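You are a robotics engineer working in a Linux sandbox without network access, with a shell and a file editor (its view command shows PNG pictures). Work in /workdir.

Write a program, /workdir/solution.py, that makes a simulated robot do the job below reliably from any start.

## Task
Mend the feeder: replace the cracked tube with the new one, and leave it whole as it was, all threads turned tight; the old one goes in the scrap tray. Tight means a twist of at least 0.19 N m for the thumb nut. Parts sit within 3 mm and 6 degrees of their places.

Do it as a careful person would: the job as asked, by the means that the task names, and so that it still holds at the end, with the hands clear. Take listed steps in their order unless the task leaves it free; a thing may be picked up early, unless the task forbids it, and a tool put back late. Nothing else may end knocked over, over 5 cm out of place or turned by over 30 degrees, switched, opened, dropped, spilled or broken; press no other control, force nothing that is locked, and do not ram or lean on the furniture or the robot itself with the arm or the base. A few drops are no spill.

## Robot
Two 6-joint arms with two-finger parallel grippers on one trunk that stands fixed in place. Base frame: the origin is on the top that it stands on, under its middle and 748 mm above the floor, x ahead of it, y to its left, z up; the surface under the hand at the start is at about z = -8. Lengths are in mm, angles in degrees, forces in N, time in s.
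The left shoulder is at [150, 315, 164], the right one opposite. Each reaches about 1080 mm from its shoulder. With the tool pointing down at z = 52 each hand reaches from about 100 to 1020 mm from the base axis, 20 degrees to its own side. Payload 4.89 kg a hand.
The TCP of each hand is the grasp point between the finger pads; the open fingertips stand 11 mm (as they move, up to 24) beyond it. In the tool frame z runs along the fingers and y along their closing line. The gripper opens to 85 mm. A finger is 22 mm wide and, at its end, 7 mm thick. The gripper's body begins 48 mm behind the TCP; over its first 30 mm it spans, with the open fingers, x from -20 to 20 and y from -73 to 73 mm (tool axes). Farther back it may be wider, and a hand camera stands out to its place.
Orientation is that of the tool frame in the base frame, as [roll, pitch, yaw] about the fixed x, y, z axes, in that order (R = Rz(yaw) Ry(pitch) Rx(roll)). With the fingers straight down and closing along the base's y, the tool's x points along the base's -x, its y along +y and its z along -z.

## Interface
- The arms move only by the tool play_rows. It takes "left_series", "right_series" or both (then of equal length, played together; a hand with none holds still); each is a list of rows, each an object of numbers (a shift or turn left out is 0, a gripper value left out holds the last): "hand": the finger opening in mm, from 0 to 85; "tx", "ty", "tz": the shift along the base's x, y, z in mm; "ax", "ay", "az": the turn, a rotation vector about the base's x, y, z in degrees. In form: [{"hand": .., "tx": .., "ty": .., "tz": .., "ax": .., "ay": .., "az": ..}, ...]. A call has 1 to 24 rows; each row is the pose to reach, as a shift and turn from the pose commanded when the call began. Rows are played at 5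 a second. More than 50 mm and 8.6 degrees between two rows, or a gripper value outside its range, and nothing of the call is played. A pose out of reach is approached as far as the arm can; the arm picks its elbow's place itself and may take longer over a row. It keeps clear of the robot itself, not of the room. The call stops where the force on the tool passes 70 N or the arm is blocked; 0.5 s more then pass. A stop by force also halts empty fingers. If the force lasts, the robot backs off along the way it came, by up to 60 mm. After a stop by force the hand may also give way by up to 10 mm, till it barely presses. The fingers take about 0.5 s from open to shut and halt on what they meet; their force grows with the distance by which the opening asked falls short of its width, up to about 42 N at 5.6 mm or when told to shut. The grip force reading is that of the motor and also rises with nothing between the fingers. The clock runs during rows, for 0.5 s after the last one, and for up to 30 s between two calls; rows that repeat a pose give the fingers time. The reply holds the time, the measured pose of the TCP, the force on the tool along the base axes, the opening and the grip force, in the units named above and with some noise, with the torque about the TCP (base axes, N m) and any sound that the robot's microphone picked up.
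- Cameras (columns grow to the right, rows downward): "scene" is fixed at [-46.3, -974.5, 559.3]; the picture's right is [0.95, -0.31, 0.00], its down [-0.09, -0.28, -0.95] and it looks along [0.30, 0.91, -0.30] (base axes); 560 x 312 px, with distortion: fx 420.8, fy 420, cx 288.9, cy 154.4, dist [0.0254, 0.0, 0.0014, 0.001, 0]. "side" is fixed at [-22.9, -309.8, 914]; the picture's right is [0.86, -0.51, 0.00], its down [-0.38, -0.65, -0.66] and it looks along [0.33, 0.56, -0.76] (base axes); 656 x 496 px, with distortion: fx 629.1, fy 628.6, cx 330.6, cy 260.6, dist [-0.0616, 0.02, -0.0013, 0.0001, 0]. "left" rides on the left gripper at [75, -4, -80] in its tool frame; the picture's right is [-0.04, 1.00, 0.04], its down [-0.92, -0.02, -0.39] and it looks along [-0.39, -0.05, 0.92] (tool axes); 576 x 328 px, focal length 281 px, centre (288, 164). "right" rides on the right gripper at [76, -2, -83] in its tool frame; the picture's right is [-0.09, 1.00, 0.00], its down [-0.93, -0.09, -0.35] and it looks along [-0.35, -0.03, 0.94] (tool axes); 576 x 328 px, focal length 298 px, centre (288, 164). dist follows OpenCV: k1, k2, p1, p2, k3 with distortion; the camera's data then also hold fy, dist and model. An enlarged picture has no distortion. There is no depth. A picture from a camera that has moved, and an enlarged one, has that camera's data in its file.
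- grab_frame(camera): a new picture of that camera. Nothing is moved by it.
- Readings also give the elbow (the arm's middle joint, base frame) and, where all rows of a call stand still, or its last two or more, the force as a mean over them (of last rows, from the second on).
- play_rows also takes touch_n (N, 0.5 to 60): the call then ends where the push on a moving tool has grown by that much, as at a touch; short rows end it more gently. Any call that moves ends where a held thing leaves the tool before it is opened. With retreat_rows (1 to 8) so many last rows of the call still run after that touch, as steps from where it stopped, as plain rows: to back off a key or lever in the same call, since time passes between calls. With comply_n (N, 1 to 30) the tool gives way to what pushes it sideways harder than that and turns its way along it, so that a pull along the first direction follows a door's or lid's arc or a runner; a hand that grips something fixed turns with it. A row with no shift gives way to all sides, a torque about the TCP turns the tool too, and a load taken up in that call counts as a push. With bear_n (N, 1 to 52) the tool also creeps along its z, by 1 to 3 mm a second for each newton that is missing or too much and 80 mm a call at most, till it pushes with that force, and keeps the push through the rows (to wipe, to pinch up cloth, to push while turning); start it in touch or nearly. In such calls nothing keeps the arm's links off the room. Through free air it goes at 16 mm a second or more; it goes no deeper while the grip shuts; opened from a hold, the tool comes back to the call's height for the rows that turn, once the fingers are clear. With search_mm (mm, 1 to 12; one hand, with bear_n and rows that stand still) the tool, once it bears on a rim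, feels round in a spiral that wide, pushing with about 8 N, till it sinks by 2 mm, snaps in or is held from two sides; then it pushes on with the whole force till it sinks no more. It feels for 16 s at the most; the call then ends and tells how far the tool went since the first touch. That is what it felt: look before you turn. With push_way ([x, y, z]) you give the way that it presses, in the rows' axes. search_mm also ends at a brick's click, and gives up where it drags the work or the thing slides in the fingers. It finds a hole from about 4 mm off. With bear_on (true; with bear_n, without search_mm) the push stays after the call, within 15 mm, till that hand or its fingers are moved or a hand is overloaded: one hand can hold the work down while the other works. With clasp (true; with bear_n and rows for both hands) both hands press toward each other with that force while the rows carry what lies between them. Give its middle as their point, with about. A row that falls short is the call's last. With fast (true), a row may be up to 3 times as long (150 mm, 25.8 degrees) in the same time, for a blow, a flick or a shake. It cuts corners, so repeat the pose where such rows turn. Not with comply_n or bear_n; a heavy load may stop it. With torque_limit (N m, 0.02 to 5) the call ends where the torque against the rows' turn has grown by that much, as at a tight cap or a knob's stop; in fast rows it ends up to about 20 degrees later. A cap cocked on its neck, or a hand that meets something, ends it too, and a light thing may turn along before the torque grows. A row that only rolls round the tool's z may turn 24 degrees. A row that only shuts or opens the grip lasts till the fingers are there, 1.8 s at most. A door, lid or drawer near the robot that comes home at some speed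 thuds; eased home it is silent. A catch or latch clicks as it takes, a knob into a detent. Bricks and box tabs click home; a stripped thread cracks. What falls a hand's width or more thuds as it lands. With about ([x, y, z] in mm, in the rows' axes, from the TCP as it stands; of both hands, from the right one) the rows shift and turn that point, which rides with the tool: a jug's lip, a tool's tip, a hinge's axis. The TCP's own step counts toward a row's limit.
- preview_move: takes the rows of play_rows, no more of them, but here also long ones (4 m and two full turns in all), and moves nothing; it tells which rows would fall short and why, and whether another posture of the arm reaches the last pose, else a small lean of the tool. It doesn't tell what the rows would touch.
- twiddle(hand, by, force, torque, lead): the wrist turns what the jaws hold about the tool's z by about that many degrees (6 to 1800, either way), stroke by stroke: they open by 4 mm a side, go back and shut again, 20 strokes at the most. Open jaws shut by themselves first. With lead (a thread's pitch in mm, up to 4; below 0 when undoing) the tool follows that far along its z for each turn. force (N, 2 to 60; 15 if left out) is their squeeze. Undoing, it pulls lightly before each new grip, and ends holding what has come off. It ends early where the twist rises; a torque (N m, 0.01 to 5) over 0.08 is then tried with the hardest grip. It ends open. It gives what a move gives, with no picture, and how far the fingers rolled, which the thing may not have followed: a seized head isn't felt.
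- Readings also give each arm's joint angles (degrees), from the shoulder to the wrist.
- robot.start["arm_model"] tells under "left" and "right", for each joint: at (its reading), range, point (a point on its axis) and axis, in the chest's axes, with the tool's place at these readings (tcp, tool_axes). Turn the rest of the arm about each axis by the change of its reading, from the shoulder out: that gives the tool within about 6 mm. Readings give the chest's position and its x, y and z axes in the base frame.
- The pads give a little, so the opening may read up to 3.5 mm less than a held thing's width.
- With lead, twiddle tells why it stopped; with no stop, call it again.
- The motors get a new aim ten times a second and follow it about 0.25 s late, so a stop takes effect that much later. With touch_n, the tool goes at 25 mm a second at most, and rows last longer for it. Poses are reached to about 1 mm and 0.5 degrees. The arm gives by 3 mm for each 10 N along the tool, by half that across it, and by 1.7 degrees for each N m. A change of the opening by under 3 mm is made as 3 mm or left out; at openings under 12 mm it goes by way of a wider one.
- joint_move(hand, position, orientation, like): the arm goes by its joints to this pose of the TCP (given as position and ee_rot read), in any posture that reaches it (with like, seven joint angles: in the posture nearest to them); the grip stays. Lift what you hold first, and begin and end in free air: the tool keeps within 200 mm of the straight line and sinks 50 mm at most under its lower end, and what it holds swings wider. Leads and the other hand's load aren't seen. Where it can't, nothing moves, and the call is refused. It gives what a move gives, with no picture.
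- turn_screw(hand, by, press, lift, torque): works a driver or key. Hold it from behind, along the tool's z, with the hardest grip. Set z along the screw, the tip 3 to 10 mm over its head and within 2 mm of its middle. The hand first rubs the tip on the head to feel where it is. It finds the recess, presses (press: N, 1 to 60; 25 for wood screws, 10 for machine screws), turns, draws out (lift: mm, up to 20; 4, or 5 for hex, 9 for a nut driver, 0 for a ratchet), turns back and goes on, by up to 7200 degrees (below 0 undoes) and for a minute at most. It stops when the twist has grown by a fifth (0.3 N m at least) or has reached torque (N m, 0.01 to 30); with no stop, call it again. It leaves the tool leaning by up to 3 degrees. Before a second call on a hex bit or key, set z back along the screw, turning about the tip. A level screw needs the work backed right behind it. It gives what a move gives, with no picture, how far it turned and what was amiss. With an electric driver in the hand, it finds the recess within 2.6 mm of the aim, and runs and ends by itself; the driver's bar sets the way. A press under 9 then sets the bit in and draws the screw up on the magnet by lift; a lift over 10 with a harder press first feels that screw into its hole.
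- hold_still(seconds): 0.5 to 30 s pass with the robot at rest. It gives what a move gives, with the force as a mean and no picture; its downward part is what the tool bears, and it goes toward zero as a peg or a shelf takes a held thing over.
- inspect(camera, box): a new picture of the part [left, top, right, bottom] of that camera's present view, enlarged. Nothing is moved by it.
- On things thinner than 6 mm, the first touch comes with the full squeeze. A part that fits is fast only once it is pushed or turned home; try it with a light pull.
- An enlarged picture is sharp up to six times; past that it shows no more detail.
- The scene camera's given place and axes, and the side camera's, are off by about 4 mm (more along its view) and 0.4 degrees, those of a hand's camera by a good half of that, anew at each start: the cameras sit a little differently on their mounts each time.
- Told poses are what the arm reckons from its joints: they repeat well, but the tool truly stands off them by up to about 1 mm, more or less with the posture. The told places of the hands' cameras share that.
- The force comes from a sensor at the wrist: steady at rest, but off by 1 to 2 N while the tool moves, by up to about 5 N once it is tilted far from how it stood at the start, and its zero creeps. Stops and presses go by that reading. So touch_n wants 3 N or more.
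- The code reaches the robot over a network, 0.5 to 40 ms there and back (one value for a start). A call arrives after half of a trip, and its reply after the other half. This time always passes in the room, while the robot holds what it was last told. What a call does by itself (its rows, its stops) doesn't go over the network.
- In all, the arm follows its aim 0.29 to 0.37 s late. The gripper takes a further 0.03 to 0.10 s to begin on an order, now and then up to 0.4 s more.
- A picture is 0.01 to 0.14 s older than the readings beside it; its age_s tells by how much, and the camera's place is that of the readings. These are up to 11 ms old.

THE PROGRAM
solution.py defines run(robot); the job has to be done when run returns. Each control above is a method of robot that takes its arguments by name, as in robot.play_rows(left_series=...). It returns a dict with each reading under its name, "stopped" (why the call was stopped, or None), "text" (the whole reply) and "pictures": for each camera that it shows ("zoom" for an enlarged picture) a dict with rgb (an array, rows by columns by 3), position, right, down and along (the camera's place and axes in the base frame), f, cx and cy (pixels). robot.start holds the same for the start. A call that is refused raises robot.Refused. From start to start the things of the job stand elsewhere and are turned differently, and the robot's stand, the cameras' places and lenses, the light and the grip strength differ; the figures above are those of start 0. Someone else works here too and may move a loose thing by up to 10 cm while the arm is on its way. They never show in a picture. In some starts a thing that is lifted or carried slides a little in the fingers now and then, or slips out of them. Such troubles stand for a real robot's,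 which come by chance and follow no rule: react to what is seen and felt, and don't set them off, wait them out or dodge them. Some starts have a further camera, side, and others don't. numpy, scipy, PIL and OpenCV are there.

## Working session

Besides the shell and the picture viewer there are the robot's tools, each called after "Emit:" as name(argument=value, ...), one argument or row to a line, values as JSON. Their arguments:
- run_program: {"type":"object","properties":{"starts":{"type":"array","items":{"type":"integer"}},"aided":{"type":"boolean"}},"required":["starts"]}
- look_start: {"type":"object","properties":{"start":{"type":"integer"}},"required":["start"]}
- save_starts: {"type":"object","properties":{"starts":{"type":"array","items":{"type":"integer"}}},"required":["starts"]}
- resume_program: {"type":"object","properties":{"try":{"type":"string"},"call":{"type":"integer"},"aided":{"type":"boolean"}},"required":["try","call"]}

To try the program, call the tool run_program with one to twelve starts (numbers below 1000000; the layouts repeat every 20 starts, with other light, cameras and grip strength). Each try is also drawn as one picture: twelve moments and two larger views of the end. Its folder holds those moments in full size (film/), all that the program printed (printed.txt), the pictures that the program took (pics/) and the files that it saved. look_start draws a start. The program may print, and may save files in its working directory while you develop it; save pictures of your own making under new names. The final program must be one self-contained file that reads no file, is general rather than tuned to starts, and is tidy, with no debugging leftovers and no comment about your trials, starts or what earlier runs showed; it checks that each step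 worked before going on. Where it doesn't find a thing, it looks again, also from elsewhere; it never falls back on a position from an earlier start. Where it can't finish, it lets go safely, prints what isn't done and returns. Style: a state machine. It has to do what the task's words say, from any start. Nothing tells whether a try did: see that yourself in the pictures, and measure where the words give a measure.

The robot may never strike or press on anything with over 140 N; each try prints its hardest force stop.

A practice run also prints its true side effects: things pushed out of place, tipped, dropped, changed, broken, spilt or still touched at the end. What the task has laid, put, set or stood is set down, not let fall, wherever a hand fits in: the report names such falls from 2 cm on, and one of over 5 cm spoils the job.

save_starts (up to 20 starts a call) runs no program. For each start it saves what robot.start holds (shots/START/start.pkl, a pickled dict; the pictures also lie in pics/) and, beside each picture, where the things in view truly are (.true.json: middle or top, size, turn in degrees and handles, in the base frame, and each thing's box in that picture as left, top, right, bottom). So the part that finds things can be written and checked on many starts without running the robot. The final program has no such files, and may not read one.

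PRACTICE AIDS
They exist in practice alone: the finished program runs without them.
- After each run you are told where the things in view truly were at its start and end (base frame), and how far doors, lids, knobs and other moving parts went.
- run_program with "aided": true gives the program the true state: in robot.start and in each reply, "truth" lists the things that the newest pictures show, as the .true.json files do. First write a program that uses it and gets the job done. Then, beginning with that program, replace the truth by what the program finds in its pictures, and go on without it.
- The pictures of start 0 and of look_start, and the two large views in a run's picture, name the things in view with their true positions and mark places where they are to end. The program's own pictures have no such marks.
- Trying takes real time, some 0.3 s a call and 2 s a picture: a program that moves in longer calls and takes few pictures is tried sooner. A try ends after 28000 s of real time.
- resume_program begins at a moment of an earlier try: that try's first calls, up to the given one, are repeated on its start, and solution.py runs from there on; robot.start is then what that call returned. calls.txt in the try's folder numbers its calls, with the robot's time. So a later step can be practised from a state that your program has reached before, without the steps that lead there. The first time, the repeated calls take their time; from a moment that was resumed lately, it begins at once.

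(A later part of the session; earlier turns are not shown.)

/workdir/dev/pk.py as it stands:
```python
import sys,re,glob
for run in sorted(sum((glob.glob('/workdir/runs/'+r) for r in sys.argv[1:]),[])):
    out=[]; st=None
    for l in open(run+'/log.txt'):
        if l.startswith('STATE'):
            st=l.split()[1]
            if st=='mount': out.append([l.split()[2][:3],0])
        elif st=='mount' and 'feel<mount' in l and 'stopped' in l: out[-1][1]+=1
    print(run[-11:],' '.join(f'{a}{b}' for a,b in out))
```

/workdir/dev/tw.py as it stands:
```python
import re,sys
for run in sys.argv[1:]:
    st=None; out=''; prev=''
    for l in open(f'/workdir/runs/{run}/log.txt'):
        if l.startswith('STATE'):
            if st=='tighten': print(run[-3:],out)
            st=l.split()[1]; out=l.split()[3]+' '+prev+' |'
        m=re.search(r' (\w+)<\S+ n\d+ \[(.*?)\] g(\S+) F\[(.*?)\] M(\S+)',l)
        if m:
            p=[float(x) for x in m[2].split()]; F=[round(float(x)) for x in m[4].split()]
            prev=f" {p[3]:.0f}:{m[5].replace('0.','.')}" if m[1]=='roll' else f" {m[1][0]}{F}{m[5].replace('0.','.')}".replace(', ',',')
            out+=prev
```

Emit:
run_program(
  starts=[41,44,50,51,52,53,54,55,56,57],
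  aided=true,
)

```text
start 41: the program ran to its end; ended at 604 s after 399 calls; force stops 0; side effects: none; picture: runs/013_start41/film.png
truly, at the start (base frame, mm): feeder dish middle [215.0, 56.0, 77.0], turned -78.0 degrees; new tube middle [372.0, 28.0, 20.0], turned 136.0 degrees; perch collar middle [215.0, 56.0, 69.0], turned -78.0 degrees; short tube middle [215.0, 56.0, 93.0], turned -78.0 degrees; feeder roof middle [215.0, 56.0, 132.0], turned -78.0 degrees; thumb nut middle [215.0, 56.0, 166.0], turned -78.0 degrees; cracked tube middle [215.0, 56.0, 36.0], turned -78.0 degrees; scrap tray top [336.0, 388.0, -5.0], turned -113.0 degrees; bird seed carton middle [621.0, 558.0, 87.0], turned -30.0 degrees; leaflet middle [554.0, 138.0, 121.0], turned -94.0 degrees; scrap tray middle [336.0, 388.0, 5.0], turned -113.0 degrees
truly, at the end (base frame, mm): feeder dish middle [214.0, 58.0, 77.0], turned -78.0 degrees; new tube middle [215.0, 58.0, 36.0], turned 59.0 degrees; perch collar middle [214.0, 58.0, 69.0], turned -77.0 degrees; feeder roof middle [214.0, 58.0, 132.0], turned -78.0 degrees; thumb nut middle [214.0, 58.0, 166.0], turned 17.0 degrees; cracked tube middle [334.0, 388.0, 23.0], turned -47.0 degrees; scrap tray top [336.0, 388.0, -5.0], turned -113.0 degrees
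end 603.8 399 60

start 44: the program ran to its end; ended at 630 s after 429 calls; force stops 0; side effects: none; picture: runs/013_start44/film.png
truly, at the start (base frame, mm): feeder dish middle [233.0, 80.0, 92.0], turned -97.0 degrees; new tube middle [269.0, -98.0, 29.0], turned -154.0 degrees; perch collar middle [233.0, 80.0, 83.0], turned -97.0 degrees; short tube middle [233.0, 80.0, 109.0], turned -97.0 degrees; feeder roof middle [233.0, 80.0, 152.0], turned -97.0 degrees; thumb nut middle [233.0, 80.0, 189.0], turned -97.0 degrees; cracked tube middle [233.0, 80.0, 48.0], turned -97.0 degrees; scrap tray top [362.0, 292.0, 3.0], turned -90.0 degrees; leaflet middle [522.0, -90.0, 131.0], turned -94.0 degrees; bird seed carton middle [697.0, 491.0, 86.0], turned -85.0 degrees
truly, at the end (base frame, mm): feeder dish middle [233.0, 80.0, 92.0], turned -98.0 degrees; new tube middle [233.0, 80.0, 48.0], turned -161.0 degrees; perch collar middle [234.0, 80.0, 83.0], turned -97.0 degrees; short tube middle [233.0, 79.0, 109.0], turned -97.0 degrees; feeder roof middle [234.0, 80.0, 152.0], turned -97.0 degrees; thumb nut middle [233.0, 80.0, 188.0], turned -35.0 degrees; cracked tube middle [362.0, 295.0, 33.0], turned -67.0 degrees; scrap tray top [362.0, 292.0, 3.0], turned -90.0 degrees
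pick: the fingers did not close on the nut
end 629.3 429 72

start 50: the program ran to its end; ended at 618 s after 439 calls; force stops 0; side effects: none; picture: runs/013_start50/film.png
truly, at the start (base frame, mm): feeder dish middle [186.0, 264.0, 82.0], turned -90.0 degrees; new tube middle [183.0, 24.0, 24.0], turned -73.0 degrees; perch collar middle [187.0, 264.0, 74.0], turned -90.0 degrees; short tube middle [187.0, 264.0, 98.0], turned -90.0 degrees; feeder roof middle [187.0, 264.0, 137.0], turned -89.0 degrees; thumb nut middle [186.0, 264.0, 171.0], turned -90.0 degrees; cracked tube middle [186.0, 264.0, 41.0], turned -90.0 degrees; scrap tray top [265.0, 467.0, 1.0], turned -97.0 degrees; leaflet middle [516.0, 112.0, 138.0], turned -94.0 degrees
truly, at the end (base frame, mm): feeder dish middle [186.0, 264.0, 82.0], turned -90.0 degrees; new tube middle [187.0, 264.0, 41.0], turned -73.0 degrees; perch collar middle [187.0, 264.0, 74.0], turned -91.0 degrees; short tube middle [187.0, 264.0, 98.0], turned -89.0 degrees; feeder roof middle [187.0, 264.0, 137.0], turned -88.0 degrees; thumb nut middle [186.0, 264.0, 171.0], turned -96.0 degrees; cracked tube middle [267.0, 464.0, 29.0], turned -95.0 degrees; scrap tray top [265.0, 467.0, 1.0], turned -97.0 degrees
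put_aside: the part slipped out of the fingers
pick: the fingers did not close on the nut
end 617.2 439 91

start 51: the program ran to its end; ended at 741 s after 523 calls; force stops 0; side effects: none; picture: runs/013_start51/film.png
truly, at the start (base frame, mm): feeder dish middle [346.0, -65.0, 88.0], turned -143.0 degrees; new tube middle [246.0, -275.0, 27.0], turned -136.0 degrees; perch collar middle [346.0, -65.0, 80.0], turned -143.0 degrees; short tube middle [346.0, -65.0, 105.0], turned -143.0 degrees; feeder roof middle [346.0, -65.0, 147.0], turned -143.0 degrees; thumb nut middle [346.0, -65.0, 182.0], turned -143.0 degrees; cracked tube middle [346.0, -65.0, 45.0], turned -143.0 degrees; scrap tray top [279.0, 198.0, 2.0], turned -72.0 degrees; leaflet middle [568.0, 64.0, 137.0], turned -73.0 degrees; scrap tray middle [279.0, 198.0, 12.0], turned -72.0 degrees
truly, at the end (base frame, mm): feeder dish middle [346.0, -64.0, 88.0], turned -143.0 degrees; new tube middle [347.0, -64.0, 45.0], turned -101.0 degrees; perch collar middle [347.0, -64.0, 80.0], turned -146.0 degrees; short tube middle [346.0, -63.0, 105.0], turned -143.0 degrees; feeder roof middle [346.0, -64.0, 147.0], turned -143.0 degrees; thumb nut middle [346.0, -64.0, 182.0], turned 69.0 degrees; cracked tube middle [280.0, 199.0, 31.0], turned -143.0 degrees; scrap tray top [279.0, 198.0, 2.0], turned -72.0 degrees
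pick: the new tube is not where it was
lift: the part slipped out of the fingers
end 740.5 523 102

start 52: the program ran to its end; ended at 633 s after 422 calls; force stops 0; side effects: none; picture: runs/013_start52/film.png
truly, at the start (base frame, mm): feeder dish middle [303.0, -14.0, 85.0], turned -81.0 degrees; new tube middle [280.0, -199.0, 26.0], turned 98.0 degrees; perch collar middle [303.0, -14.0, 77.0], turned -81.0 degrees; short tube middle [303.0, -14.0, 101.0], turned -81.0 degrees; feeder roof middle [303.0, -14.0, 141.0], turned -81.0 degrees; thumb nut middle [303.0, -14.0, 175.0], turned -81.0 degrees; cracked tube middle [303.0, -14.0, 43.0], turned -81.0 degrees; scrap tray top [273.0, 330.0, 2.0], turned -82.0 degrees; bird seed carton middle [628.0, 501.0, 82.0], turned -92.0 degrees; leaflet middle [554.0, 57.0, 138.0], turned -94.0 degrees
truly, at the end (base frame, mm): feeder dish middle [303.0, -15.0, 85.0], turned -81.0 degrees; new tube middle [303.0, -14.0, 43.0], turned 77.0 degrees; perch collar middle [303.0, -15.0, 76.0], turned -82.0 degrees; short tube middle [303.0, -15.0, 101.0], turned -82.0 degrees; feeder roof middle [303.0, -15.0, 141.0], turned -82.0 degrees; thumb nut middle [303.0, -15.0, 175.0], turned -167.0 degrees; cracked tube middle [274.0, 326.0, 31.0], turned -81.0 degrees; scrap tray top [273.0, 330.0, 2.0], turned -82.0 degrees
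end 632.7 422 60

start 53: the program ran to its end; ended at 591 s after 393 calls; force stops 0; side effects: none; picture: runs/013_start53/film.png
truly, at the start (base frame, mm): feeder dish middle [225.0, 90.0, 80.0], turned -82.0 degrees; new tube middle [372.0, 34.0, 22.0], turned 40.0 degrees; perch collar middle [225.0, 90.0, 72.0], turned -82.0 degrees; short tube middle [225.0, 90.0, 96.0], turned -82.0 degrees; feeder roof middle [225.0, 90.0, 135.0], turned -82.0 degrees; thumb nut middle [225.0, 90.0, 168.0], turned -82.0 degrees; cracked tube middle [225.0, 90.0, 39.0], turned -82.0 degrees; scrap tray top [341.0, 359.0, -2.0], turned -114.0 degrees; leaflet middle [578.0, 54.0, 127.0], turned -90.0 degrees; bird seed carton middle [625.0, 542.0, 89.0], turned -57.0 degrees; scrap tray middle [341.0, 359.0, 9.0], turned -114.0 degrees
truly, at the end (base frame, mm): feeder dish middle [224.0, 90.0, 80.0], turned -83.0 degrees; new tube middle [224.0, 90.0, 39.0], turned -44.0 degrees; perch collar middle [225.0, 90.0, 72.0], turned -83.0 degrees; short tube middle [225.0, 90.0, 96.0], turned -83.0 degrees; feeder roof middle [225.0, 90.0, 135.0], turned -83.0 degrees; thumb nut middle [224.0, 90.0, 168.0], turned -20.0 degrees; cracked tube middle [342.0, 355.0, 26.0], turned -83.0 degrees; scrap tray top [341.0, 359.0, -2.0], turned -114.0 degrees
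end 590.5 393 60

start 54: the program ran to its end; ended at 617 s after 415 calls; force stops 0; side effects: none; picture: runs/013_start54/film.png
truly, at the start (base frame, mm): feeder dish middle [319.0, 84.0, 86.0], turned -74.0 degrees; new tube middle [251.0, -93.0, 23.0], turned 100.0 degrees; perch collar middle [319.0, 84.0, 77.0], turned -74.0 degrees; short tube middle [319.0, 84.0, 103.0], turned -74.0 degrees; feeder roof middle [319.0, 84.0, 147.0], turned -74.0 degrees; thumb nut middle [319.0, 84.0, 183.0], turned -74.0 degrees; cracked tube middle [319.0, 84.0, 41.0], turned -74.0 degrees; scrap tray top [337.0, 336.0, -4.0], turned -74.0 degrees; leaflet middle [599.0, 157.0, 135.0], turned -82.0 degrees; scrap tray middle [337.0, 336.0, 6.0], turned -74.0 degrees
truly, at the end (base frame, mm): feeder dish middle [318.0, 85.0, 86.0], turned -75.0 degrees; new tube middle [318.0, 84.0, 41.0], turned 32.0 degrees; perch collar middle [318.0, 84.0, 77.0], turned -75.0 degrees; short tube middle [318.0, 84.0, 103.0], turned -75.0 degrees; feeder roof middle [317.0, 85.0, 146.0], turned -74.0 degrees; thumb nut middle [318.0, 85.0, 183.0], turned 24.0 degrees; cracked tube middle [340.0, 334.0, 27.0], turned -75.0 degrees; scrap tray top [337.0, 336.0, -4.0], turned -74.0 degrees
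pick: the fingers did not close on the new tube
end 616.4 415 77

start 55: the program ran to its end; ended at 679 s after 476 calls; force stops 0; side effects: none; picture: runs/013_start55/film.png
truly, at the start (base frame, mm): feeder dish middle [302.0, 149.0, 78.0], turned -73.0 degrees; new tube middle [229.0, -25.0, 20.0], turned 68.0 degrees; perch collar middle [302.0, 149.0, 69.0], turned -73.0 degrees; short tube middle [302.0, 149.0, 94.0], turned -73.0 degrees; feeder roof middle [302.0, 149.0, 133.0], turned -73.0 degrees; thumb nut middle [302.0, 149.0, 167.0], turned -73.0 degrees; cracked tube middle [302.0, 149.0, 37.0], turned -73.0 degrees; scrap tray top [318.0, 486.0, -4.0], turned -104.0 degrees; leaflet middle [572.0, 164.0, 128.0], turned -92.0 degrees; scrap tray middle [318.0, 486.0, 6.0], turned -104.0 degrees; bird seed carton middle [564.0, 654.0, 78.0], turned -19.0 degrees
truly, at the end (base frame, mm): feeder dish middle [302.0, 150.0, 78.0], turned -73.0 degrees; new tube middle [302.0, 150.0, 37.0], turned -7.0 degrees; perch collar middle [302.0, 150.0, 69.0], turned -74.0 degrees; short tube middle [302.0, 150.0, 94.0], turned -73.0 degrees; feeder roof middle [302.0, 149.0, 133.0], turned -71.0 degrees; thumb nut middle [302.0, 150.0, 167.0], turned -153.0 degrees; cracked tube middle [319.0, 479.0, 24.0], turned -73.0 degrees; scrap tray top [318.0, 486.0, -4.0], turned -104.0 degrees
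pick: the fingers did not close on the new tube
end 678.8 476 83

start 56: the program ran to its end; ended at 597 s after 410 calls; force stops 0; side effects: none; picture: runs/013_start56/film.png
truly, at the start (base frame, mm): feeder dish middle [277.0, 120.0, 94.0], turned -112.0 degrees; new tube middle [258.0, -85.0, 31.0], turned 97.0 degrees; perch collar middle [277.0, 120.0, 85.0], turned -112.0 degrees; short tube middle [277.0, 120.0, 112.0], turned -112.0 degrees; feeder roof middle [277.0, 120.0, 155.0], turned -112.0 degrees; thumb nut middle [277.0, 120.0, 193.0], turned -112.0 degrees; cracked tube middle [277.0, 120.0, 49.0], turned -112.0 degrees; scrap tray top [294.0, 405.0, 4.0], turned -73.0 degrees; leaflet middle [568.0, 197.0, 136.0], turned -84.0 degrees; bird seed carton middle [566.0, 656.0, 94.0], turned -100.0 degrees
truly, at the end (base frame, mm): feeder dish middle [275.0, 120.0, 94.0], turned -113.0 degrees; new tube middle [275.0, 120.0, 49.0], turned 164.0 degrees; perch collar middle [275.0, 120.0, 85.0], turned -114.0 degrees; short tube middle [274.0, 120.0, 112.0], turned -114.0 degrees; feeder roof middle [274.0, 120.0, 155.0], turned -114.0 degrees; thumb nut middle [275.0, 120.0, 192.0], turned 162.0 degrees; cracked tube middle [297.0, 405.0, 35.0], turned -83.0 degrees; scrap tray top [294.0, 405.0, 4.0], turned -73.0 degrees
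end 597.3 410 60

start 57: the program ran to its end; ended at 751 s after 545 calls; force stops 0; side effects: none; picture: runs/013_start57/film.png
truly, at the start (base frame, mm): feeder dish middle [251.0, -163.0, 87.0], turned -27.0 degrees; new tube middle [92.0, -212.0, 25.0], turned -126.0 degrees; perch collar middle [251.0, -163.0, 78.0], turned -27.0 degrees; short tube middle [251.0, -163.0, 104.0], turned -27.0 degrees; feeder roof middle [251.0, -163.0, 145.0], turned -27.0 degrees; thumb nut middle [251.0, -163.0, 181.0], turned -27.0 degrees; cracked tube middle [251.0, -163.0, 43.0], turned -27.0 degrees; scrap tray top [357.0, 131.0, 0.0], turned -74.0 degrees; leaflet middle [570.0, -223.0, 127.0], turned -84.0 degrees
truly, at the end (base frame, mm): feeder dish middle [250.0, -164.0, 87.0], turned -27.0 degrees; new tube middle [250.0, -164.0, 43.0], turned -153.0 degrees; perch collar middle [251.0, -163.0, 78.0], turned -26.0 degrees; short tube middle [250.0, -163.0, 103.0], turned -27.0 degrees; feeder roof middle [250.0, -163.0, 145.0], turned -26.0 degrees; thumb nut middle [250.0, -164.0, 181.0], turned 130.0 degrees; cracked tube middle [357.0, 132.0, 29.0], turned -27.0 degrees; scrap tray top [358.0, 131.0, 0.0], turned -75.0 degrees
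mount: the collar does not go down to its seat
end 750.2 545 97
```

```bash
cd /workdir/dev && python3 tw.py $(cd ../runs; ls -d 013*) | cut -c1-220; python3 pk.py '013*'; n=$(grep "STATE mount col" ../runs/013_start57/log.txt | head -1 | sed 's/.*#\([0-9]*\).*/\1/'); ./lg 013_start57 $((n-10)) $((n+22)) 170
```

```text
t41 #375  -103:.14 | -106:.17 -108:.18 -112:.14 -115:.10 -118:.07 -121:.10 -123:.19 -127:.22 -128:.23 -130:.24 -132:.26 -135:.26 -136:.30 -138:.31 -140:.35
t44 #400  -18:.16 | -21:.17 -24:.20 -27:.23 -29:.23 -31:.22 -33:.18 -35:.19 -37:.17 -39:.15 -41:.11 -43:.15 -45:.13 -47:.18 -49:.26 -51:.27 -53:.27 -55:.31 -57:.23 -59:.33 -61:.32
t50 #413  92:.10 | 89:.12 86:.12 84:.13 80:.15 77:.18 74:.20 72:.19 71:.19 68:.23 67:.26 65:.26 63:.27 61:.23 59:.29 57:.35
t51 #498  78:.09 | 75:.08 72:.08 69:.10 66:.11 63:.13 60:.14 57:.17 55:.19 51:.23 50:.24 47:.25 45:.29 43:.29 42:.29 40:.36
t52 #395  47:.09 | 44:.08 41:.11 38:.12 35:.14 32:.16 29:.17 26:.19 23:.22 21:.25 19:.26 17:.27 15:.31 13:.32 11:.26 9:.36
t53 #374  3:.18 | 0:.21 -2:.22 -4:.22 -6:.21 -8:.27 -10:.27 -12:.24 -14:.34 -16:.34 -18:.40
t54 #394  50:.12 | 47:.14 44:.17 41:.21 39:.23 37:.25 35:.21 33:.29 31:.34 29:.34 28:.33
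t55 #458  -82:.17 | -85:.18 -88:.21 -90:.23 -92:.18 -94:.26 -96:.27 -98:.30 -100:.32 -102:.32
t56 #392  -28:.14 | -31:.06 -34:.26 -36:.24 -38:.32 -40:.33 -42:.29 -44:.25 -46:.40
t57 #527  153:.13 | 150:.18 147:.22 145:.20 143:.25 141:.23 139:.27 137:.34 135:.37
013_start41 new1 col1 sho1 rin1 roo1 nut1
013_start44 new1 col1 sho1 rin1 roo1 nut1
013_start50 new1 col1 sho1 rin1 roo1 nut1
013_start51 new2 col11 sho1 rin1 roo1 nut1
013_start52 new1 col1 sho1 rin1 roo1 nut1
013_start53 new1 col1 sho1 rin1 roo1 nut1
013_start54 new1 col1 sho1 rin1 roo1 nut1
013_start55 new1 col1 sho1 rin7 roo1 nut1
013_start56 new1 col1 sho1 rin1 roo1 nut1
013_start57 new1 col24 col1 sho1 rin1 roo1 nut1
STATE choose new tube #196 t316
 plan right collar (([287.5, -355.9, 20.3, 113.2, 45.]), ([250.8, -163.2, 66.4]), 113)
STATE aim collar #196 t316
 r#197 t318 r travel<aim n1 [207.3 -98.7 161.3 -56.8 45.] g76.8 F[0.4 0.1 -0.6] M0.07 
 r#198 t323 r travel<aim n20 [203. -78.3 157.4 81.3 3.6] g76.8 F[0.9 -1.8 0.9] M0.12 
 r#199 t325 r travel<aim n7 [280.6 -233.5 161.9 112.9 45.] g76.8 F[1.2 -2.5 1.8] M0.09 
 sight v38 0.69 feeder mid [250.3 -163.6 86.3] yaw -27 moved [-0.5 -0.5 0.] TRUE [251, -163, 87] yaw -27.0
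 onrod v38 0.76 new tube mid [249.7 -163. 43.5] lean 0.8 yaw -27 TRUE [250, -163, 43] yaw -153.0
 seated True new tube off [-0.8 0.7 1.1] lean 0.8 rod [250.5 -163.7 -4.7] TRUE [250, -163, 43] yaw -153.0
STATE pick collar #200 t325
 r#201 t327 r travel<pick n6 [314.4 -420.1 90.7 112.9 45.1] g76.8 F[1.1 -2.2 1.7] M0.10 
 sight v39 0.85 collar mid [284.9 -351.4 6.2] yaw -23 moved [-0.1 -1.2 0.] TRUE [285, -352, 7] yaw -23.0
 r#203 t332 r feel<pick n20 [287.6 -357.1 20.2 116.7 44.8] g76.8 F[1.4 -3. 2.] M0.08 
 r#204 t333 r set_gap<grip n2 [287.6 -357.1 20.3 116.7 44.8] g54.3 F[-0.2 0.1 0.] M-0.02 
STATE lift collar #204 t333
 r#205 t334 r feel<lift n2 [287.5 -356.9 28.4 116.7 44.8] g54.3 F[0. 0.3 -2.1] M0.00 
 r#206 t335 r lift<<module> n3 [287.7 -356.8 53.4 116.7 44.8] g54.3 F[0.3 0.1 -1.9] M0.02 
STATE mount collar #206 t335
 r#207 t338 r travel<carry_over n11 [356.1 -78. 188.5 79.8 23.6] g54.3 F[-0.4 0.5 -2.] M0.02 
 r#208 t341 r travel<carry_over n6 [252.7 -169.8 260.1 112.9 44.8] g53.6 F[0.1 0.3 -1.4] M0.02 
 r#209 t342 r travel<carry_over n2 [252.7 -169.5 220. 112.9 44.8] g53.6 F[0.1 0.4 -0.9] M0.03 
 sight v40 0.89 feeder mid [250.3 -162.9 86.3] yaw -27 moved [-0.2 0.8 0.] TRUE [251, -163, 87] yaw -27.0
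 gauge v41 collar mid [250.1 -161.8 203.8] lean 0.4 yaw -27 change(tool) [0.2 -0.6 2.7] TRUE [250, -165, 206] yaw -22.0 tilt 2
 r#212 t343 r feel<mount n2 [253. -171.3 212. 112.9 44.8] g53.6 F[0.2 0.2 -1.1] M0.03 
 r#213 t345 r feel<mount n20 [253.1 -170.5 202. 113. 44.9] g53.6 F[0.8 1.5 0.7] M0.00 STOP 6: the force 
 r#214 t345 r mount<<module> n1 [252.9 -171.6 209. 112.9 44.8] g53.6 F[0.1 0. -1.5] M0.01 
 gauge v42 collar mid [250.2 -163.9 192.8] lean 0.3 yaw -27 change(tool) [-0. 0.1 -0.] TRUE [251, -167, 194] yaw -22.0 tilt 2
 r#216 t346 r feel<mount n1 [253. -172.4 208.4 112.9 44.8] g53.6 F[-0.1 0.5 -1.6] M0.00 
 r#217 t348 r feel<mount n20 [253.4 -172.8 202.5 112.9 44.8] g53.6 F[0.2 0. -0.3] M0.01 STOP 4: the force 
 r#218 t349 r mount<<module> n1 [252.6 -172.8 209.8 113. 44.4] g53.6 F[0.4 0. -1.4] M0.03 
 gauge v43 collar mid [249.7 -165.4 193.6] lean 0.5 yaw -27 change(tool) [-0.1 0.2 -0.] TRUE [250, -168, 195] yaw -22.0 tilt 2
 r#220 t350 r feel<mount n1 [254.4 -171.2 209.7 112.9 44.8] g53.6 F[-0.3 0.3 -1.5] M0.00 
 r#221 t351 r feel<mount n20 [254.2 -171.2 202.3 112.9 44.9] g53.6 F[-0.4 1.3 -0.5] M-0.02 STOP 5: the force 
 r#222 t352 r mount<<module> n1 [253.8 -171. 208.9 112.9 44.8] g53.6 F[0. -0.3 -2.] M0.00 
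 gauge v44 collar mid [251.1 -163.3 193.] lean 0.1 yaw -27 change(tool) [-0.1 -0.2 -0.1] TRUE [252, -167, 194] yaw -22.0 tilt 2
 r#224 t353 r feel<mount n1 [253.8 -169.9 208.6 112.9 44.8] g53.6 F[0. 0.1 -1.7] M0.03 
 r#225 t354 r feel<mount n20 [253.6 -169. 200.1 113. 44.9] g53.6 F[-0.1 4. -2.3] M0.04 STOP 5: the force 
 r#226 t355 r mount<<module> n1 [253.6 -169.9 207.4 112.9 44.3] g53.6 F[-0.3 0.6 -1.2] M0.01 
 gauge v45 collar mid [251. -162.3 191.5] lean 0.6 yaw -27 change(tool) [-0.1 -0. -0.1] TRUE [251, -166, 193] yaw -22.0 tilt 2
 r#228 t356 r feel<mount n1 [253.2 -171.4 207.4 112.9 44.3] g53.6 F[-0.3 0.2 -1.1] M-0.01 
```

```bash
cd /workdir/dev && ./lg 013_start57 228 300 170 | grep -E "gauge|STOP|STATE|!!" | sed 's/change(tool)//; s/collar mid//; s/: the force//; s/feel<mount//' | cut -c1-110 | head -50
```

```text
 r#229 t358 r  n20 [253.1 -172.1 202.6 112.9 44.3] g53.6 F[0.5 0.1 0.1] M0.04 STOP 4 
 gauge v46  [250.1 -164.6 193.8] lean 0.6 yaw -27  [0. 0.3 0.] TRUE [251, -168, 195] yaw -22.0 tilt 2
 r#233 t361 r  n20 [252.3 -170.4 201.3 113.4 44.8] g53.6 F[0.5 1.2 0.1] M0.04 STOP 5 
 gauge v47  [248.8 -163. 192.3] lean 0.1 yaw -27  [0.3 -0.1 0.2] TRUE [249, -166, 194] yaw -22.0 tilt 2
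 r#237 t364 r  n20 [252.9 -173.3 202.4 113.4 44.8] g53.6 F[0.6 0.2 0.4] M0.02 STOP 4 
 gauge v48  [248.6 -166. 193.4] lean 0.4 yaw -27  [-0. -0.2 -0.] TRUE [249, -169, 195] yaw -22.0 tilt 2
 r#241 t367 r  n20 [252.5 -173.3 202.3 112.8 44.6] g53.6 F[1. -0.2 0.4] M0.08 STOP 5 
 gauge v49  [249.1 -165.4 193.] lean 0.1 yaw -27  [-0.2 0.2 -0.2] TRUE [250, -169, 195] yaw -23.0 tilt 2
 r#245 t371 r  n20 [255.8 -170.9 202.4 112.8 44.6] g53.6 F[0.6 0.1 -0.4] M0.06 STOP 5 
 gauge v50  [252.6 -163.3 193.5] lean 0.5 yaw -27  [0.1 0.3 0.1] TRUE [253, -166, 195] yaw -23.0 tilt 2
 r#249 t374 r  n20 [254.7 -169.1 201.6 112.9 44.6] g53.6 F[-0.7 1. -0.6] M0.09 STOP 5 
 gauge v51  [252.1 -162.4 192.6] lean 0.1 yaw -27  [-0.1 -0.1 -0.1] TRUE [253, -165, 194] yaw -23.0 tilt 2
 r#253 t377 r  n20 [256.2 -170.7 202.4 112.8 44.7] g53.6 F[1. 0.2 0.] M0.08 STOP 4 
 gauge v52  [253.2 -163. 194.] lean 0.5 yaw -27  [-0.2 -0.2 -0.1] TRUE [254, -166, 195] yaw -23.0 tilt 2
 r#258 t385 r  n20 [252. -167.7 143.5 112.8 44.5] g53.6 F[1.3 0. -2.3] M0.01 STOP 4 
 gauge v53  [249.4 -160.2 134.3] lean 0.3 yaw -27  [0.1 0.1 0.1] TRUE [250, -163, 136] yaw -23.0 tilt 2
 r#261 t387 r  n1 [252.4 -167.9 150.1 113.1 45.1] g53.6 F[1.3 0.8 -1.5] M0.05 STOP 1 
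 r#262 t390 r  n20 [252.2 -167.8 126.5 113. 44.6] g53.6 F[4. 2.5 -2.2] M0.03 STOP 11: the forc 
 gauge v54  [249.3 -160.3 117.6] lean 0.4 yaw -27  [-0. -0.1 -0.] TRUE [250, -163, 119] yaw -22.0 tilt 2
 r#265 t392 r  n1 [252.1 -167.9 133.3 112.9 44.6] g53.6 F[2.1 2.3 -2.3] M0.02 STOP 1 
 r#266 t393 r  n16 [252.2 -168. 125.4 112.8 44.7] g53.6 F[1.3 0.5 -1.6] M0.05 STOP 5 
 gauge v55  [249.4 -160.4 117.1] lean 0.3 yaw -27  [0.1 -0. 0.] TRUE [250, -163, 119] yaw -23.0 tilt 2
 r#269 t395 r  n2 [252.3 -168.1 133. 112.8 44.7] g53.6 F[1.6 1.7 -1.2] M0.09 STOP 2 
 r#270 t397 r  n16 [252.1 -168.6 123.2 113.3 44.6] g53.6 F[1.1 0.4 -1.6] M0.02 STOP 5 
 gauge v56  [249.4 -160.8 119.] lean 1.5 yaw -27  [-2.7 0.1 -2.2] TRUE [250, -164, 120] yaw -22.0
 r#273 t398 r  n2 [252.4 -168.7 131.7 113.1 45.1] g53.6 F[3. 0.9 -1.7] M0.04 STOP 2 
 r#274 t400 r  n17 [252.4 -169.1 125.4 113. 45.7] g53.6 F[3.9 3.6 -2.9] M0.04 STOP 4 
 gauge v57  [249.2 -160.7 121.] lean 0.5 yaw -27  [-0.1 0.2 -0.1] TRUE [250, -164, 122] yaw -22.0 tilt 1
 r#277 t402 r  n2 [252.7 -169.1 133.1 113.1 45.7] g53.6 F[0.7 2.9 -1.8] M0.04 STOP 2 
 r#278 t403 r  n17 [252.5 -169.3 132.3 113.1 45.7] g53.6 F[0.7 0.7 -1.3] M0.08 STOP 3 
 gauge v58  [249.2 -160.9 126.1] lean 0.4 yaw -27  [-0. -0.1 -0.] TRUE [250, -164, 127] yaw -22.0 tilt 1
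 r#281 t405 r  n2 [252.6 -169.3 137.6 112.9 46.] g53.6 F[0.7 0.7 -1.8] M0.00 STOP 2 
 r#282 t406 r  n19 [252.5 -169.3 137.1 113. 46.] g53.6 F[0.7 0.8 -1.3] M0.05 STOP 3 
 !! mount Trouble('the collar does not go down to its seat')
STATE recover collar #283 t407
STATE lift collar #283 t407
STATE put_aside collar #285 t410
 gauge v59  [284.3 -349.2 72.5] lean 3.7 yaw -27  [2.2 -0.3 3.] TRUE [285, -353, 75] yaw -22.0 tilt 7
 r#291 t421 r feel<set_down n17 [287. -357.9 21. 112.7 42.2] g53.6 F[0.3 0.7 -1.4] M0.07 STOP 16: the forc 
STATE review collar #293 t424
```

```bash
cd /workdir/dev && for p in "51 col" "55 rin"; do set -- $p; n=$(grep "STATE mount $2" ../runs/013_start$1/log.txt | head -1 | sed 's/.*#\([0-9]*\).*/\1/'); ./lg 013_start$1 $n $((n+46)) 170 | grep -E "gauge|sight|STATE|!!" | sed 's/change(tool)//; s/collar mid//; s/: the force//; s/feel<mount//' | cut -c1-110 | head -15; done
```

```text
STATE mount collar #252 t387
 sight v68 0.91 feeder mid [349.5 -65.7 88.] yaw 37 moved [2.1 -0.6 0.] TRUE [347, -65, 88] yaw -143.0
 gauge v69  [347.2 -65.4 208.4] lean 0.2 yaw 37  [-0.6 -0.9 -0.5] TRUE [345, -64, 208] yaw -144.0
 gauge v70  [348. -65.4 180.7] lean 0.1 yaw 36  [0.5 -0.2 0.4] TRUE [346, -64, 181] yaw -145.0
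 gauge v71  [348.1 -65.1 181.3] lean 0.1 yaw 36  [0.1 0.2 0.1] TRUE [346, -64, 182] yaw -145.0 tilt 1
 gauge v72  [348.3 -65. 181.1] lean 0.1 yaw 36  [-0.1 0.2 -0.1] TRUE [346, -64, 182] yaw -145.0 tilt 1
 gauge v73  [347.8 -64.9 180.9] lean 0.2 yaw 36  [0.2 0.1 0.2] TRUE [346, -64, 182] yaw -145.0 tilt 1
 gauge v74  [347.3 -64.1 181.3] lean 0.6 yaw 36  [0.1 0.2 0.1] TRUE [345, -63, 182] yaw -145.0 tilt 1
 gauge v75  [346.2 -63.5 181.8] lean 0.3 yaw 37  [0. 0.1 0.] TRUE [345, -63, 183] yaw -145.0 tilt 1
 gauge v76  [345.9 -63.9 180.6] lean 0.3 yaw 36  [-0.1 -0. -0.1] TRUE [344, -63, 182] yaw -146.0 tilt 1
 gauge v77  [346.4 -64.2 180.7] lean 0.8 yaw 37  [0.3 0.3 0.2] TRUE [345, -64, 182] yaw -145.0 tilt 1
 gauge v78  [348.2 -64.2 181.4] lean 0.4 yaw 37  [-0.3 -0.1 -0.2] TRUE [347, -64, 182] yaw -145.0 tilt 1
STATE leave_mounted collar #295 t433
 sight v79 0.76 feeder mid [348.5 -64.6 88.] yaw 37 moved [1.1 0.5 0.] TRUE [346, -64, 88] yaw -143.0
STATE choose collar #298 t436
STATE mount ring #260 t421
 sight v62 0.75 feeder mid [302.8 150.3 78.] yaw -74 moved [-0. 0.2 0.] TRUE [302, 150, 78] yaw -73.0
 gauge v63 ring mid [302.8 150.7 188.6] lean 0.3 yaw -74  [-0.1 0.8 -0.1] TRUE [303, 150, 188] yaw -73.0
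 gauge v64 ring mid [302.7 149.5 176.] lean 0.4 yaw -74  [0.4 -0.2 0.3] TRUE [303, 149, 176] yaw -73.0
 gauge v65 ring mid [303.9 150.3 176.] lean 0.4 yaw -74  [-0.1 0.1 -0.1] TRUE [304, 150, 176] yaw -73.0
 gauge v66 ring mid [305.5 150.1 177.4] lean 0.2 yaw -74  [-0. 0.1 -0.] TRUE [305, 150, 177] yaw -73.0
 gauge v67 ring mid [304.2 151.5 176.8] lean 0.2 yaw -74  [-0.1 -0.2 -0.] TRUE [304, 151, 177] yaw -73.0
 gauge v68 ring mid [301.7 152.6 175.4] lean 0.2 yaw -74  [0.1 0. 0.1] TRUE [302, 152, 175] yaw -73.0
 gauge v69 ring mid [300.7 152.2 175.8] lean 0.7 yaw -74  [0.1 -0. 0.1] TRUE [301, 152, 176] yaw -73.0 tilt 1
STATE leave_mounted ring #291 t452
 sight v70 0.84 feeder mid [302.5 150. 78.] yaw -74 moved [-0.3 -0.1 0.] TRUE [302, 150, 78] yaw -73.0
STATE choose ring #294 t454
STATE aim roof #294 t454
 sight v71 0.84 feeder mid [302.6 150. 78.] yaw -74 moved [-0.2 -0. 0.] TRUE [302, 150, 78] yaw -73.0
STATE pick roof #296 t457
```

```bash
cd /workdir/dev && ./lg 013_start51 252 294 170 | grep -E "r#" | sed 's/: the force//; s/<mount//; s/<<module>//; s/ g[0-9.]*//' | cut -c1-100 | head -34; grep -E "register|feeder mid" ../runs/013_start51/log.txt | sed 's/  */ /g' | cut -c1-210
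```

```text
 r#252 t387 r lift n3 [115.9 -223.6 55.5 -23.7 44.6] F[1.1 0.2 -0.2] M-0.08 
 r#253 t388 r travel<carry_over n6 [116. -223.6 221.9 -23.6 44.7] F[0.5 0.4 -1.] M-0.09 
 r#254 t391 r travel<carry_over n10 [341.9 -63.2 222.1 -13.2 44.6] F[0.3 0.1 -0.3] M-0.07 
 r#257 t393 r feel n3 [342.7 -62.6 211.3 -13.8 44.5] F[1. 0.7 0.] M-0.15 
 r#258 t395 r feel n20 [342.8 -63.1 189.8 -13.8 44.7] F[0.6 0.1 -0.1] M-0.11 STOP 10: the forc 
 r#259 t396 r mount n1 [342.8 -62.9 195. -13.9 44.8] F[1.3 -4. -1.6] M-0.08 
 r#261 t397 r feel n1 [342.9 -62.8 195. -13.9 44.8] F[0.9 -5.3 0.3] M-0.07 
 r#262 t398 r feel n20 [343. -63. 189.1 -13.7 44.7] F[0.8 -0.1 -1.3] M-0.17 STOP 4 
 r#263 t399 r mount n1 [342.9 -62.8 195.7 -13.8 44.8] F[1.3 -4.3 -2.] M-0.11 
 r#265 t400 r feel n1 [342.9 -62.8 195.7 -13.8 44.8] F[0.9 -4.2 -1.8] M-0.13 
 r#266 t402 r feel n20 [343.1 -62.8 189.4 -13.7 44.7] F[0.7 -0.1 0.7] M-0.16 STOP 5 
 r#267 t403 r mount n1 [343. -63. 195.4 -13.8 44.8] F[1. -4.9 -1.8] M-0.09 
 r#269 t404 r feel n1 [342.6 -62.8 195.4 -13.9 44.9] F[2.6 -6.6 0.7] M-0.12 
 r#270 t405 r feel n20 [342.9 -62.8 188.8 -13.9 45.] F[1.1 -1.4 -0.4] M-0.14 STOP 5 
 r#271 t406 r mount n1 [342.6 -62.9 195.4 -14.1 44.6] F[1.2 -5.2 -1.3] M-0.09 
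 r#273 t407 r feel n1 [341.9 -61.9 196. -14.1 44.8] F[4.8 -5.2 -1.] M-0.10 
 r#274 t408 r feel n20 [342.3 -62.8 188.6 -14.2 44.9] F[3.4 -5. -0.9] M-0.11 STOP 5 
 r#275 t409 r mount n1 [341.9 -62.4 196. -13.8 44.8] F[4.1 -4.7 -1.7] M-0.17 
 r#277 t410 r feel n1 [340.7 -62.2 196.4 -13.3 44.5] F[5.8 -3. -2.1] M-0.13 
 r#278 t412 r feel n20 [341.7 -62.8 189.1 -13.4 44.6] F[4.8 -4.7 -1.4] M-0.17 STOP 5 
 r#279 t413 r mount n1 [340.9 -61.8 196.5 -13.5 44.5] F[5.2 -3.4 -1.4] M-0.12 
 r#281 t414 r feel n1 [341.2 -63.1 196.8 -13.6 44.6] F[6.2 -2.4 -0.7] M-0.12 
 r#282 t415 r feel n20 [341.7 -62.7 189.1 -13.7 44.9] F[5.2 -2.6 -1.4] M-0.17 STOP 5 
 r#283 t416 r mount n1 [340.6 -62.2 195.2 -13.8 44.6] F[5.4 -2.9 -1.5] M-0.14 
 r#285 t417 r feel n1 [341.6 -63. 195.3 -13.7 44.2] F[4.5 0.3 -0.5] M-0.08 
 r#286 t419 r feel n20 [341.6 -63.1 188.6 -13.8 44.1] F[4.6 -1.3 -1.4] M-0.12 STOP 5 
 r#287 t419 r mount n1 [341.3 -62.8 195.7 -13.4 43.9] F[6.2 -2.1 -1.8] M-0.16 
 r#289 t420 r feel n1 [342.3 -62.3 196.2 -13.4 44.5] F[0.6 0.1 -0.7] M-0.12 
 r#290 t422 r feel n20 [343. -62.7 189. -13.3 44.3] F[0.7 0.1 -0.1] M-0.10 STOP 5 
 r#291 t423 r mount n1 [342.9 -62.7 196. -13.4 44.5] F[0.3 0.6 -0.4] M-0.15 
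 r#293 t424 r feel n1 [343. -62.3 195.9 -13.7 44.6] F[-0.6 -1. 0.1] M-0.11 STOP 1 
 r#294 t429 r feel n20 [343.1 -62.9 137.8 -13.7 44.2] F[-1.4 -2.3 0.7] M-0.15 
 register [(1, 0.84), (2, 0.84)] [349.1 -63.2 -2.2] 1.065 [[0.12, 0.46, 0.74, -0.22, 0.05, -0.1], [-0.02, -0.33, -1.23, 0.18, 0.02, 0.04]] TRUE [346.0, -65.0, 88.0] yaw -143.0 tilt 0
 found feeder mid [349.1 -63.2 97.8] lean 0.0 yaw 0 1.065 TRUE [346.0, -65.0, 88.0] yaw -143.0 tilt 0
 register [(10, 0.85), (11, 0.85), (12, 0.71), (13, 0.69), (14, 0.81)] [347.1 -64.9 -2.8] 1.066 [[1.23, -1.08, 0.28, -0.28, 0.25, 0.17]] TRUE [346.0, -65.0, 88.0] yaw -143.0 tilt 0
 sight v28 0.83 feeder mid [347. -65.4 88. ] lean 0.0 yaw 37 moved [-1.4 -0.1 0. ] TRUE [347.0, -65.0, 88.0] yaw -143.0 tilt 0
 sight v31 0.78 feeder mid [346.9 -64.9 88. ] lean 0.0 yaw 37 moved [-0.1 0.5 0. ] TRUE [347.0, -65.0, 88.0] yaw -143.0 tilt 0
 sight v46 0.84 feeder mid [347. -65.1 88. ] lean 0.0 yaw 37 moved [-0. 0.3 0. ] TRUE [347.0, -65.0, 88.0] yaw -143.0 tilt 0
 sight v48 0.72 feeder mid [349.7 -67.8 88. ] lean 0.0 yaw 37 moved [ 2.7 -2.7 0. ] TRUE [347.0, -65.0, 88.0] yaw -143.0 tilt 0
 sight v51 0.70 feeder mid [347.1 -65.7 88. ] lean 0.0 yaw 37 moved [ 0.1 -0.6 0. ] TRUE [347.0, -65.0, 88.0] yaw -143.0 tilt 0
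 sight v52 0.71 feeder mid [347.6 -65.3 88. ] lean 0.0 yaw 37 moved [0.6 0.4 0. ] TRUE [347.0, -65.0, 88.0] yaw -143.0 tilt 0
 sight v54 0.84 feeder mid [347.3 -64.5 88. ] lean 0.0 yaw 37 moved [0. 0.8 0. ] TRUE [347.0, -65.0, 88.0] yaw -143.0 tilt 0
 sight v66 0.71 feeder mid [347.5 -65. 88. ] lean 0.0 yaw 37 moved [0.3 0.2 0. ] TRUE [347.0, -65.0, 88.0] yaw -143.0 tilt 0
 sight v68 0.91 feeder mid [349.5 -65.7 88. ] lean 0.0 yaw 37 moved [ 2.1 -0.6 0. ] TRUE [347.0, -65.0, 88.0] yaw -143.0 tilt 0
 sight v79 0.76 feeder mid [348.5 -64.6 88. ] lean 0.0 yaw 37 moved [1.1 0.5 0. ] TRUE [346.0, -64.0, 88.0] yaw -143.0 tilt 0
 sight v80 0.78 feeder mid [348.4 -64.4 88. ] lean 0.0 yaw 37 moved [1.3 0.1 0. ] TRUE [346.0, -64.0, 88.0] yaw -143.0 tilt 0
 sight v82 0.55 feeder mid [346.8 -67.4 88. ] lean 0.0 yaw 37 moved [-0.5 -3. 0. ] TRUE [346.0, -64.0, 88.0] yaw -143.0 tilt 0
 sight v84 0.73 feeder mid [348.3 -64.4 88. ] lean 0.0 yaw 37 moved [0.9 0. 0. ] TRUE [346.0, -64.0, 88.0] yaw -143.0 tilt 0
 sight v85 0.70 feeder mid [346.7 -64.4 88. ] lean 0.0 yaw 37 moved [-0.7 0.2 0. ] TRUE [346.0, -64.0, 88.0] yaw -143.0 tilt 0
 sight v87 0.71 feeder mid [346.7 -64.5 88. ] lean 0.0 yaw 37 moved [ 0.1 -0.1 0. ] TRUE [346.0, -64.0, 88.0] yaw -143.0 tilt 0
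 sight v89 0.80 feeder mid [347.2 -64.4 88. ] lean 0.0 yaw 37 moved [ 0.5 -0. 0. ] TRUE [346.0, -64.0, 88.0] yaw -143.0 tilt 0
 sight v90 0.80 feeder mid [347.2 -64.1 88. ] lean 0.0 yaw 37 moved [0.5 0.5 0. ] TRUE [346.0, -64.0, 88.0] yaw -143.0 tilt 0
 sight v92 0.72 feeder mid [346. -59. 88.] lean 0.0 yaw 37 moved [-1. 5.1 0. ] TRUE [346.0, -64.0, 88.0] yaw -143.0 tilt 0
 sight v94 0.87 feeder mid [347. -64.1 88. ] lean 0.0 yaw 37 moved [-0.1 0. 0. ] TRUE [346.0, -64.0, 88.0] yaw -143.0 tilt 0
 sight v95 0.84 feeder mid [347.3 -64.2 88. ] lean 0.0 yaw 37 moved [0.6 0. 0. ] TRUE [346.0, -64.0, 88.0] yaw -143.0 tilt 0
 sight v97 0.77 feeder mid [347. -64.3 88. ] lean 0.0 yaw 37 moved [0.1 0.2 0. ] TRUE [346.0, -64.0, 88.0] yaw -143.0 tilt 0
 sight v99 0.86 feeder mid [347. -64.1 97.2] lean 0.0 yaw 37 moved [0.1 0.4 0. ] TRUE [346.0, -64.0, 88.0] yaw -143.0 tilt 0
 sight v100 0.86 feeder mid [346.6 -64.3 97.2] lean 0.0 yaw 37 moved [-0.4 -0.2 0. ] TRUE [346.0, -64.0, 88.0] yaw -143.0 tilt 0
```

```bash
cd /workdir/dev && cat > st.py <<'E'
import re,glob,sys,numpy as np
E={};Y=[]
for run in sorted(sum((glob.glob('/workdir/runs/'+r) for r in sys.argv[1:]),[])):
    for l in open(run+'/log.txt'):
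        m=re.match(r'  onrod v(\d+) (\S+) (.*?) mid \[(.*?)\] lean (\S+) yaw (\S+) TRUE \[(.*?)\] yaw (\S+)',l)
        if m:
            e=np.array(m[4].split(),float)-np.array(m[7].split(','),float)
            E.setdefault(m[3],[]).append([float(m[2]),np.hypot(*e[:2]),e[2],float(m[5])])
            if m[3]=='collar': Y.append(int((float(m[6])-float(m[8])+90)%180-90))
        if 'seated False' in l: print(run[-11:],l[:150].strip())
for k,v in E.items(): v=np.array(v); print(k,len(v),'min',v.min(0).round(2),'max',v.max(0).round(1))
print(Y)
E
python3 st.py '013*'; for s in 50 51; do n=$(grep -B30 "slipped" ../runs/013_start$s/log.txt | grep -o "#[0-9]*" | tail -1 | tr -d '#'); ./lg 013_start$s $((n-1)) $((n+32)) 160 | grep -v "r#.*man_look" | head -24; done
```

```text
new tube 28 min [ 0.32  0.22 -0.8   0.5 ] max [  0.8 298.8  20.5   1.2]
collar 24 min [ 0.23  0.1  -0.9   0.  ] max [  0.9 298.4  79.7   0.8]
short tube 20 min [ 0.74  0.1  -0.4   0.3 ] max [0.9 1.3 3.  1.5]
ring 20 min [0.89 0.22 0.4  0.1 ] max [0.9 1.5 2.  0.8]
roof 22 min [ 0.75  0.1  -1.2   0.1 ] max [0.9 1.4 0.3 0.6]
nut 14 min [ 0.34  0.2  -0.4   0.5 ] max [  0.9 174.7 174.6   1.7]
[0, 0, 0, 1, 68, -63, 0, 0, -25, -14, 0, 0, 0, 0, 0, 0, 0, 0, 0, 0, 0, 0, 0, 0]
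 r#135 t222 l set_down<put_aside n1 [282.6 -32.4 91.6 78.5 45.5] g51.1 F[-0.1 0.7 -0.3] M-0.03 
 !! play_shifts Trouble('the part slipped out of the fingers')
 !! put_aside Trouble('the part slipped out of the fingers')
STATE recover collar #136 t225
STATE review collar #136 t225
 r#137 t229 l travel<withdraw n17 [309.5 230.1 670.5 -0.2 -18.5] g85.2 F[3.3 1.8 -0.3] M0.20 
 sight v24 0.88 feeder mid [186.4 263.7 82.7] yaw 90 moved [-0.7 -0.8 0.] TRUE [186, 264, 82] yaw -90.0
 sight v25 0.81 tray mid [264.9 464.6 12.1] yaw -6 moved [-1.4 0.6 0.] 
 sight v26 0.72 new tube mid [183.6 23.2 24.8] yaw 0 moved [0.9 -1.4 0.] TRUE [183, 24, 24] yaw -73.0
 sight v27 0.83 new tube mid [182.6 25.2 24.8] yaw 0 moved [-0.1 0.6 0.] TRUE [183, 24, 24] yaw -73.0
 sight v28 0.93 nut mid [310.1 224.4 10.8] yaw -147 moved [-0.1 -0.3 0.] TRUE [310, 225, 10] yaw -50.0
 sight v29 0.81 roof mid [260.6 123.6 16.3] yaw 88 moved [-0.3 -1.1 0.] TRUE [260, 124, 16] yaw -89.0
 sight v30 0.95 ring mid [335. 299.8 3.2] yaw 89 moved [-0.4 -0.1 0.] TRUE [335, 300, 3] yaw -85.0
 sight v31 0.74 short tube mid [360.6 173.6 16.5] yaw 88 moved [0.1 -1.6 0.] TRUE [360, 174, 16] yaw -90.0
 sight v32 0.84 short tube mid [360.3 174.7 16.5] yaw 88 moved [-0.1 -0.4 0.] TRUE [360, 174, 16] yaw -90.0
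 onrod v33 0.23 collar mid [189.1 266.6 78.3] lean 0.4 yaw -179 TRUE [273, -18, 7] yaw -67.0
 onrod v34 0.45 collar mid [184.3 266.9 83.2] lean 0.4 yaw 50 TRUE [273, -18, 7] yaw -67.0
 sight v37 0.80 collar mid [273.5 -18.1 6.7] yaw -67 moved [0.5 -0.7 0.] TRUE [273, -18, 7] yaw -67.0
 found collar mid [273.5 -18.1 6.7] yaw -67 1.01 TRUE [273, -18, 7] yaw -67.0
STATE choose collar #152 t231
 plan left cracked tube (([189.5, 257.7, 61.2, 110. , 45.]), ([266.3, 463.9, 0.7]), 110)
 r#153 t236 r employ<choose n7 [59.6 -200.4 679.3 40.2 -0.1] g85.2 F[-0.7 -1.3 0.3] M-0.01 
STATE pick cracked tube #153 t236
 r#154 t240 l travel<pick n17 [213.3 192. 130.9 110.1 45.2] g69.1 F[0.5 0.8 0.4] M-0.04 
 r#225 t355 r set_gap<grip n2 [101.8 -197.9 22.7 -18.3 45.1] g54.4 F[-0.1 -0.1 4.5] M0.01 
STATE lift collar #225 t355
 r#226 t356 r feel<lift n2 [101.7 -198.1 30.2 -18.4 45.] g54.4 F[-0.1 0.7 -0.8] M-0.07 
 !! play_shifts Trouble('the part slipped out of the fingers')
 !! lift Trouble('the part slipped out of the fingers')
STATE recover collar #227 t357
STATE review collar #227 t357
 r#228 t361 r travel<withdraw n17 [309.4 -230.2 670.8 0. -17.9] g85.2 F[2.1 0.1 -2.4] M-0.21 
 sight v54 0.84 feeder mid [347.3 -64.5 88.] yaw 37 moved [0. 0.8 0.] TRUE [347, -65, 88] yaw -143.0
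 sight v55 0.76 tray mid [278.5 197.2 11.6] yaw 18 moved [-2.9 -0.6 0.] 
 sight v56 0.96 nut mid [335.7 -199.7 12.1] yaw -90 moved [0.1 -0. 0.] TRUE [335, -200, 12] yaw -111.0
 sight v57 0.90 roof mid [185.7 -50.5 17.9] yaw 36 moved [0.3 -0.7 0.] TRUE [185, -51, 18] yaw -142.0
 sight v58 0.95 ring mid [334.6 75.5 4.1] yaw 36 moved [-0.3 0.4 0.] TRUE [334, 75, 4] yaw -143.0
 sight v59 0.87 short tube mid [408.9 -198.6 18.1] yaw 36 moved [-1.2 1.6 0.] TRUE [408, -199, 18] yaw -143.0
 sight v60 0.89 cracked tube mid [280. 199.5 30.9] yaw 37 moved [-1.1 0.6 0.] TRUE [280, 199, 31] yaw -143.0
 onrod v61 0.32 collar mid [345.1 -63.2 87.7] lean 0.7 yaw 1 TRUE [119, -224, 8] yaw -154.0
 onrod v62 0.24 collar mid [349.4 -67.2 84.2] lean 0.5 yaw 12 TRUE [119, -224, 8] yaw -154.0
 sight v65 0.83 collar mid [120.2 -224.1 7.7] yaw 26 moved [-3.4 0. 0.] TRUE [119, -224, 8] yaw -154.0
 found collar mid [120.2 -224.1 7.7] yaw 26 1.066 TRUE [119, -224, 8] yaw -154.0
STATE choose collar #241 t364
 plan right collar (([114.4, -221.6, 21.8, -23.7, 45.]), ([347.2, -65.2, 68.2]), -13)
 r#242 t369 l employ<choose n7 [59.3 201.1 680.2 -40.2 0.1] g85.2 F[0.6 0.2 -0.2] M0.00 
STATE aim collar #242 t369
 r#243 t372 r travel<aim n14 [272.8 -47.4 162.4 -13.4 44.9] g77.2 F[-0.1 0.8 0.6] M-0.10 
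```

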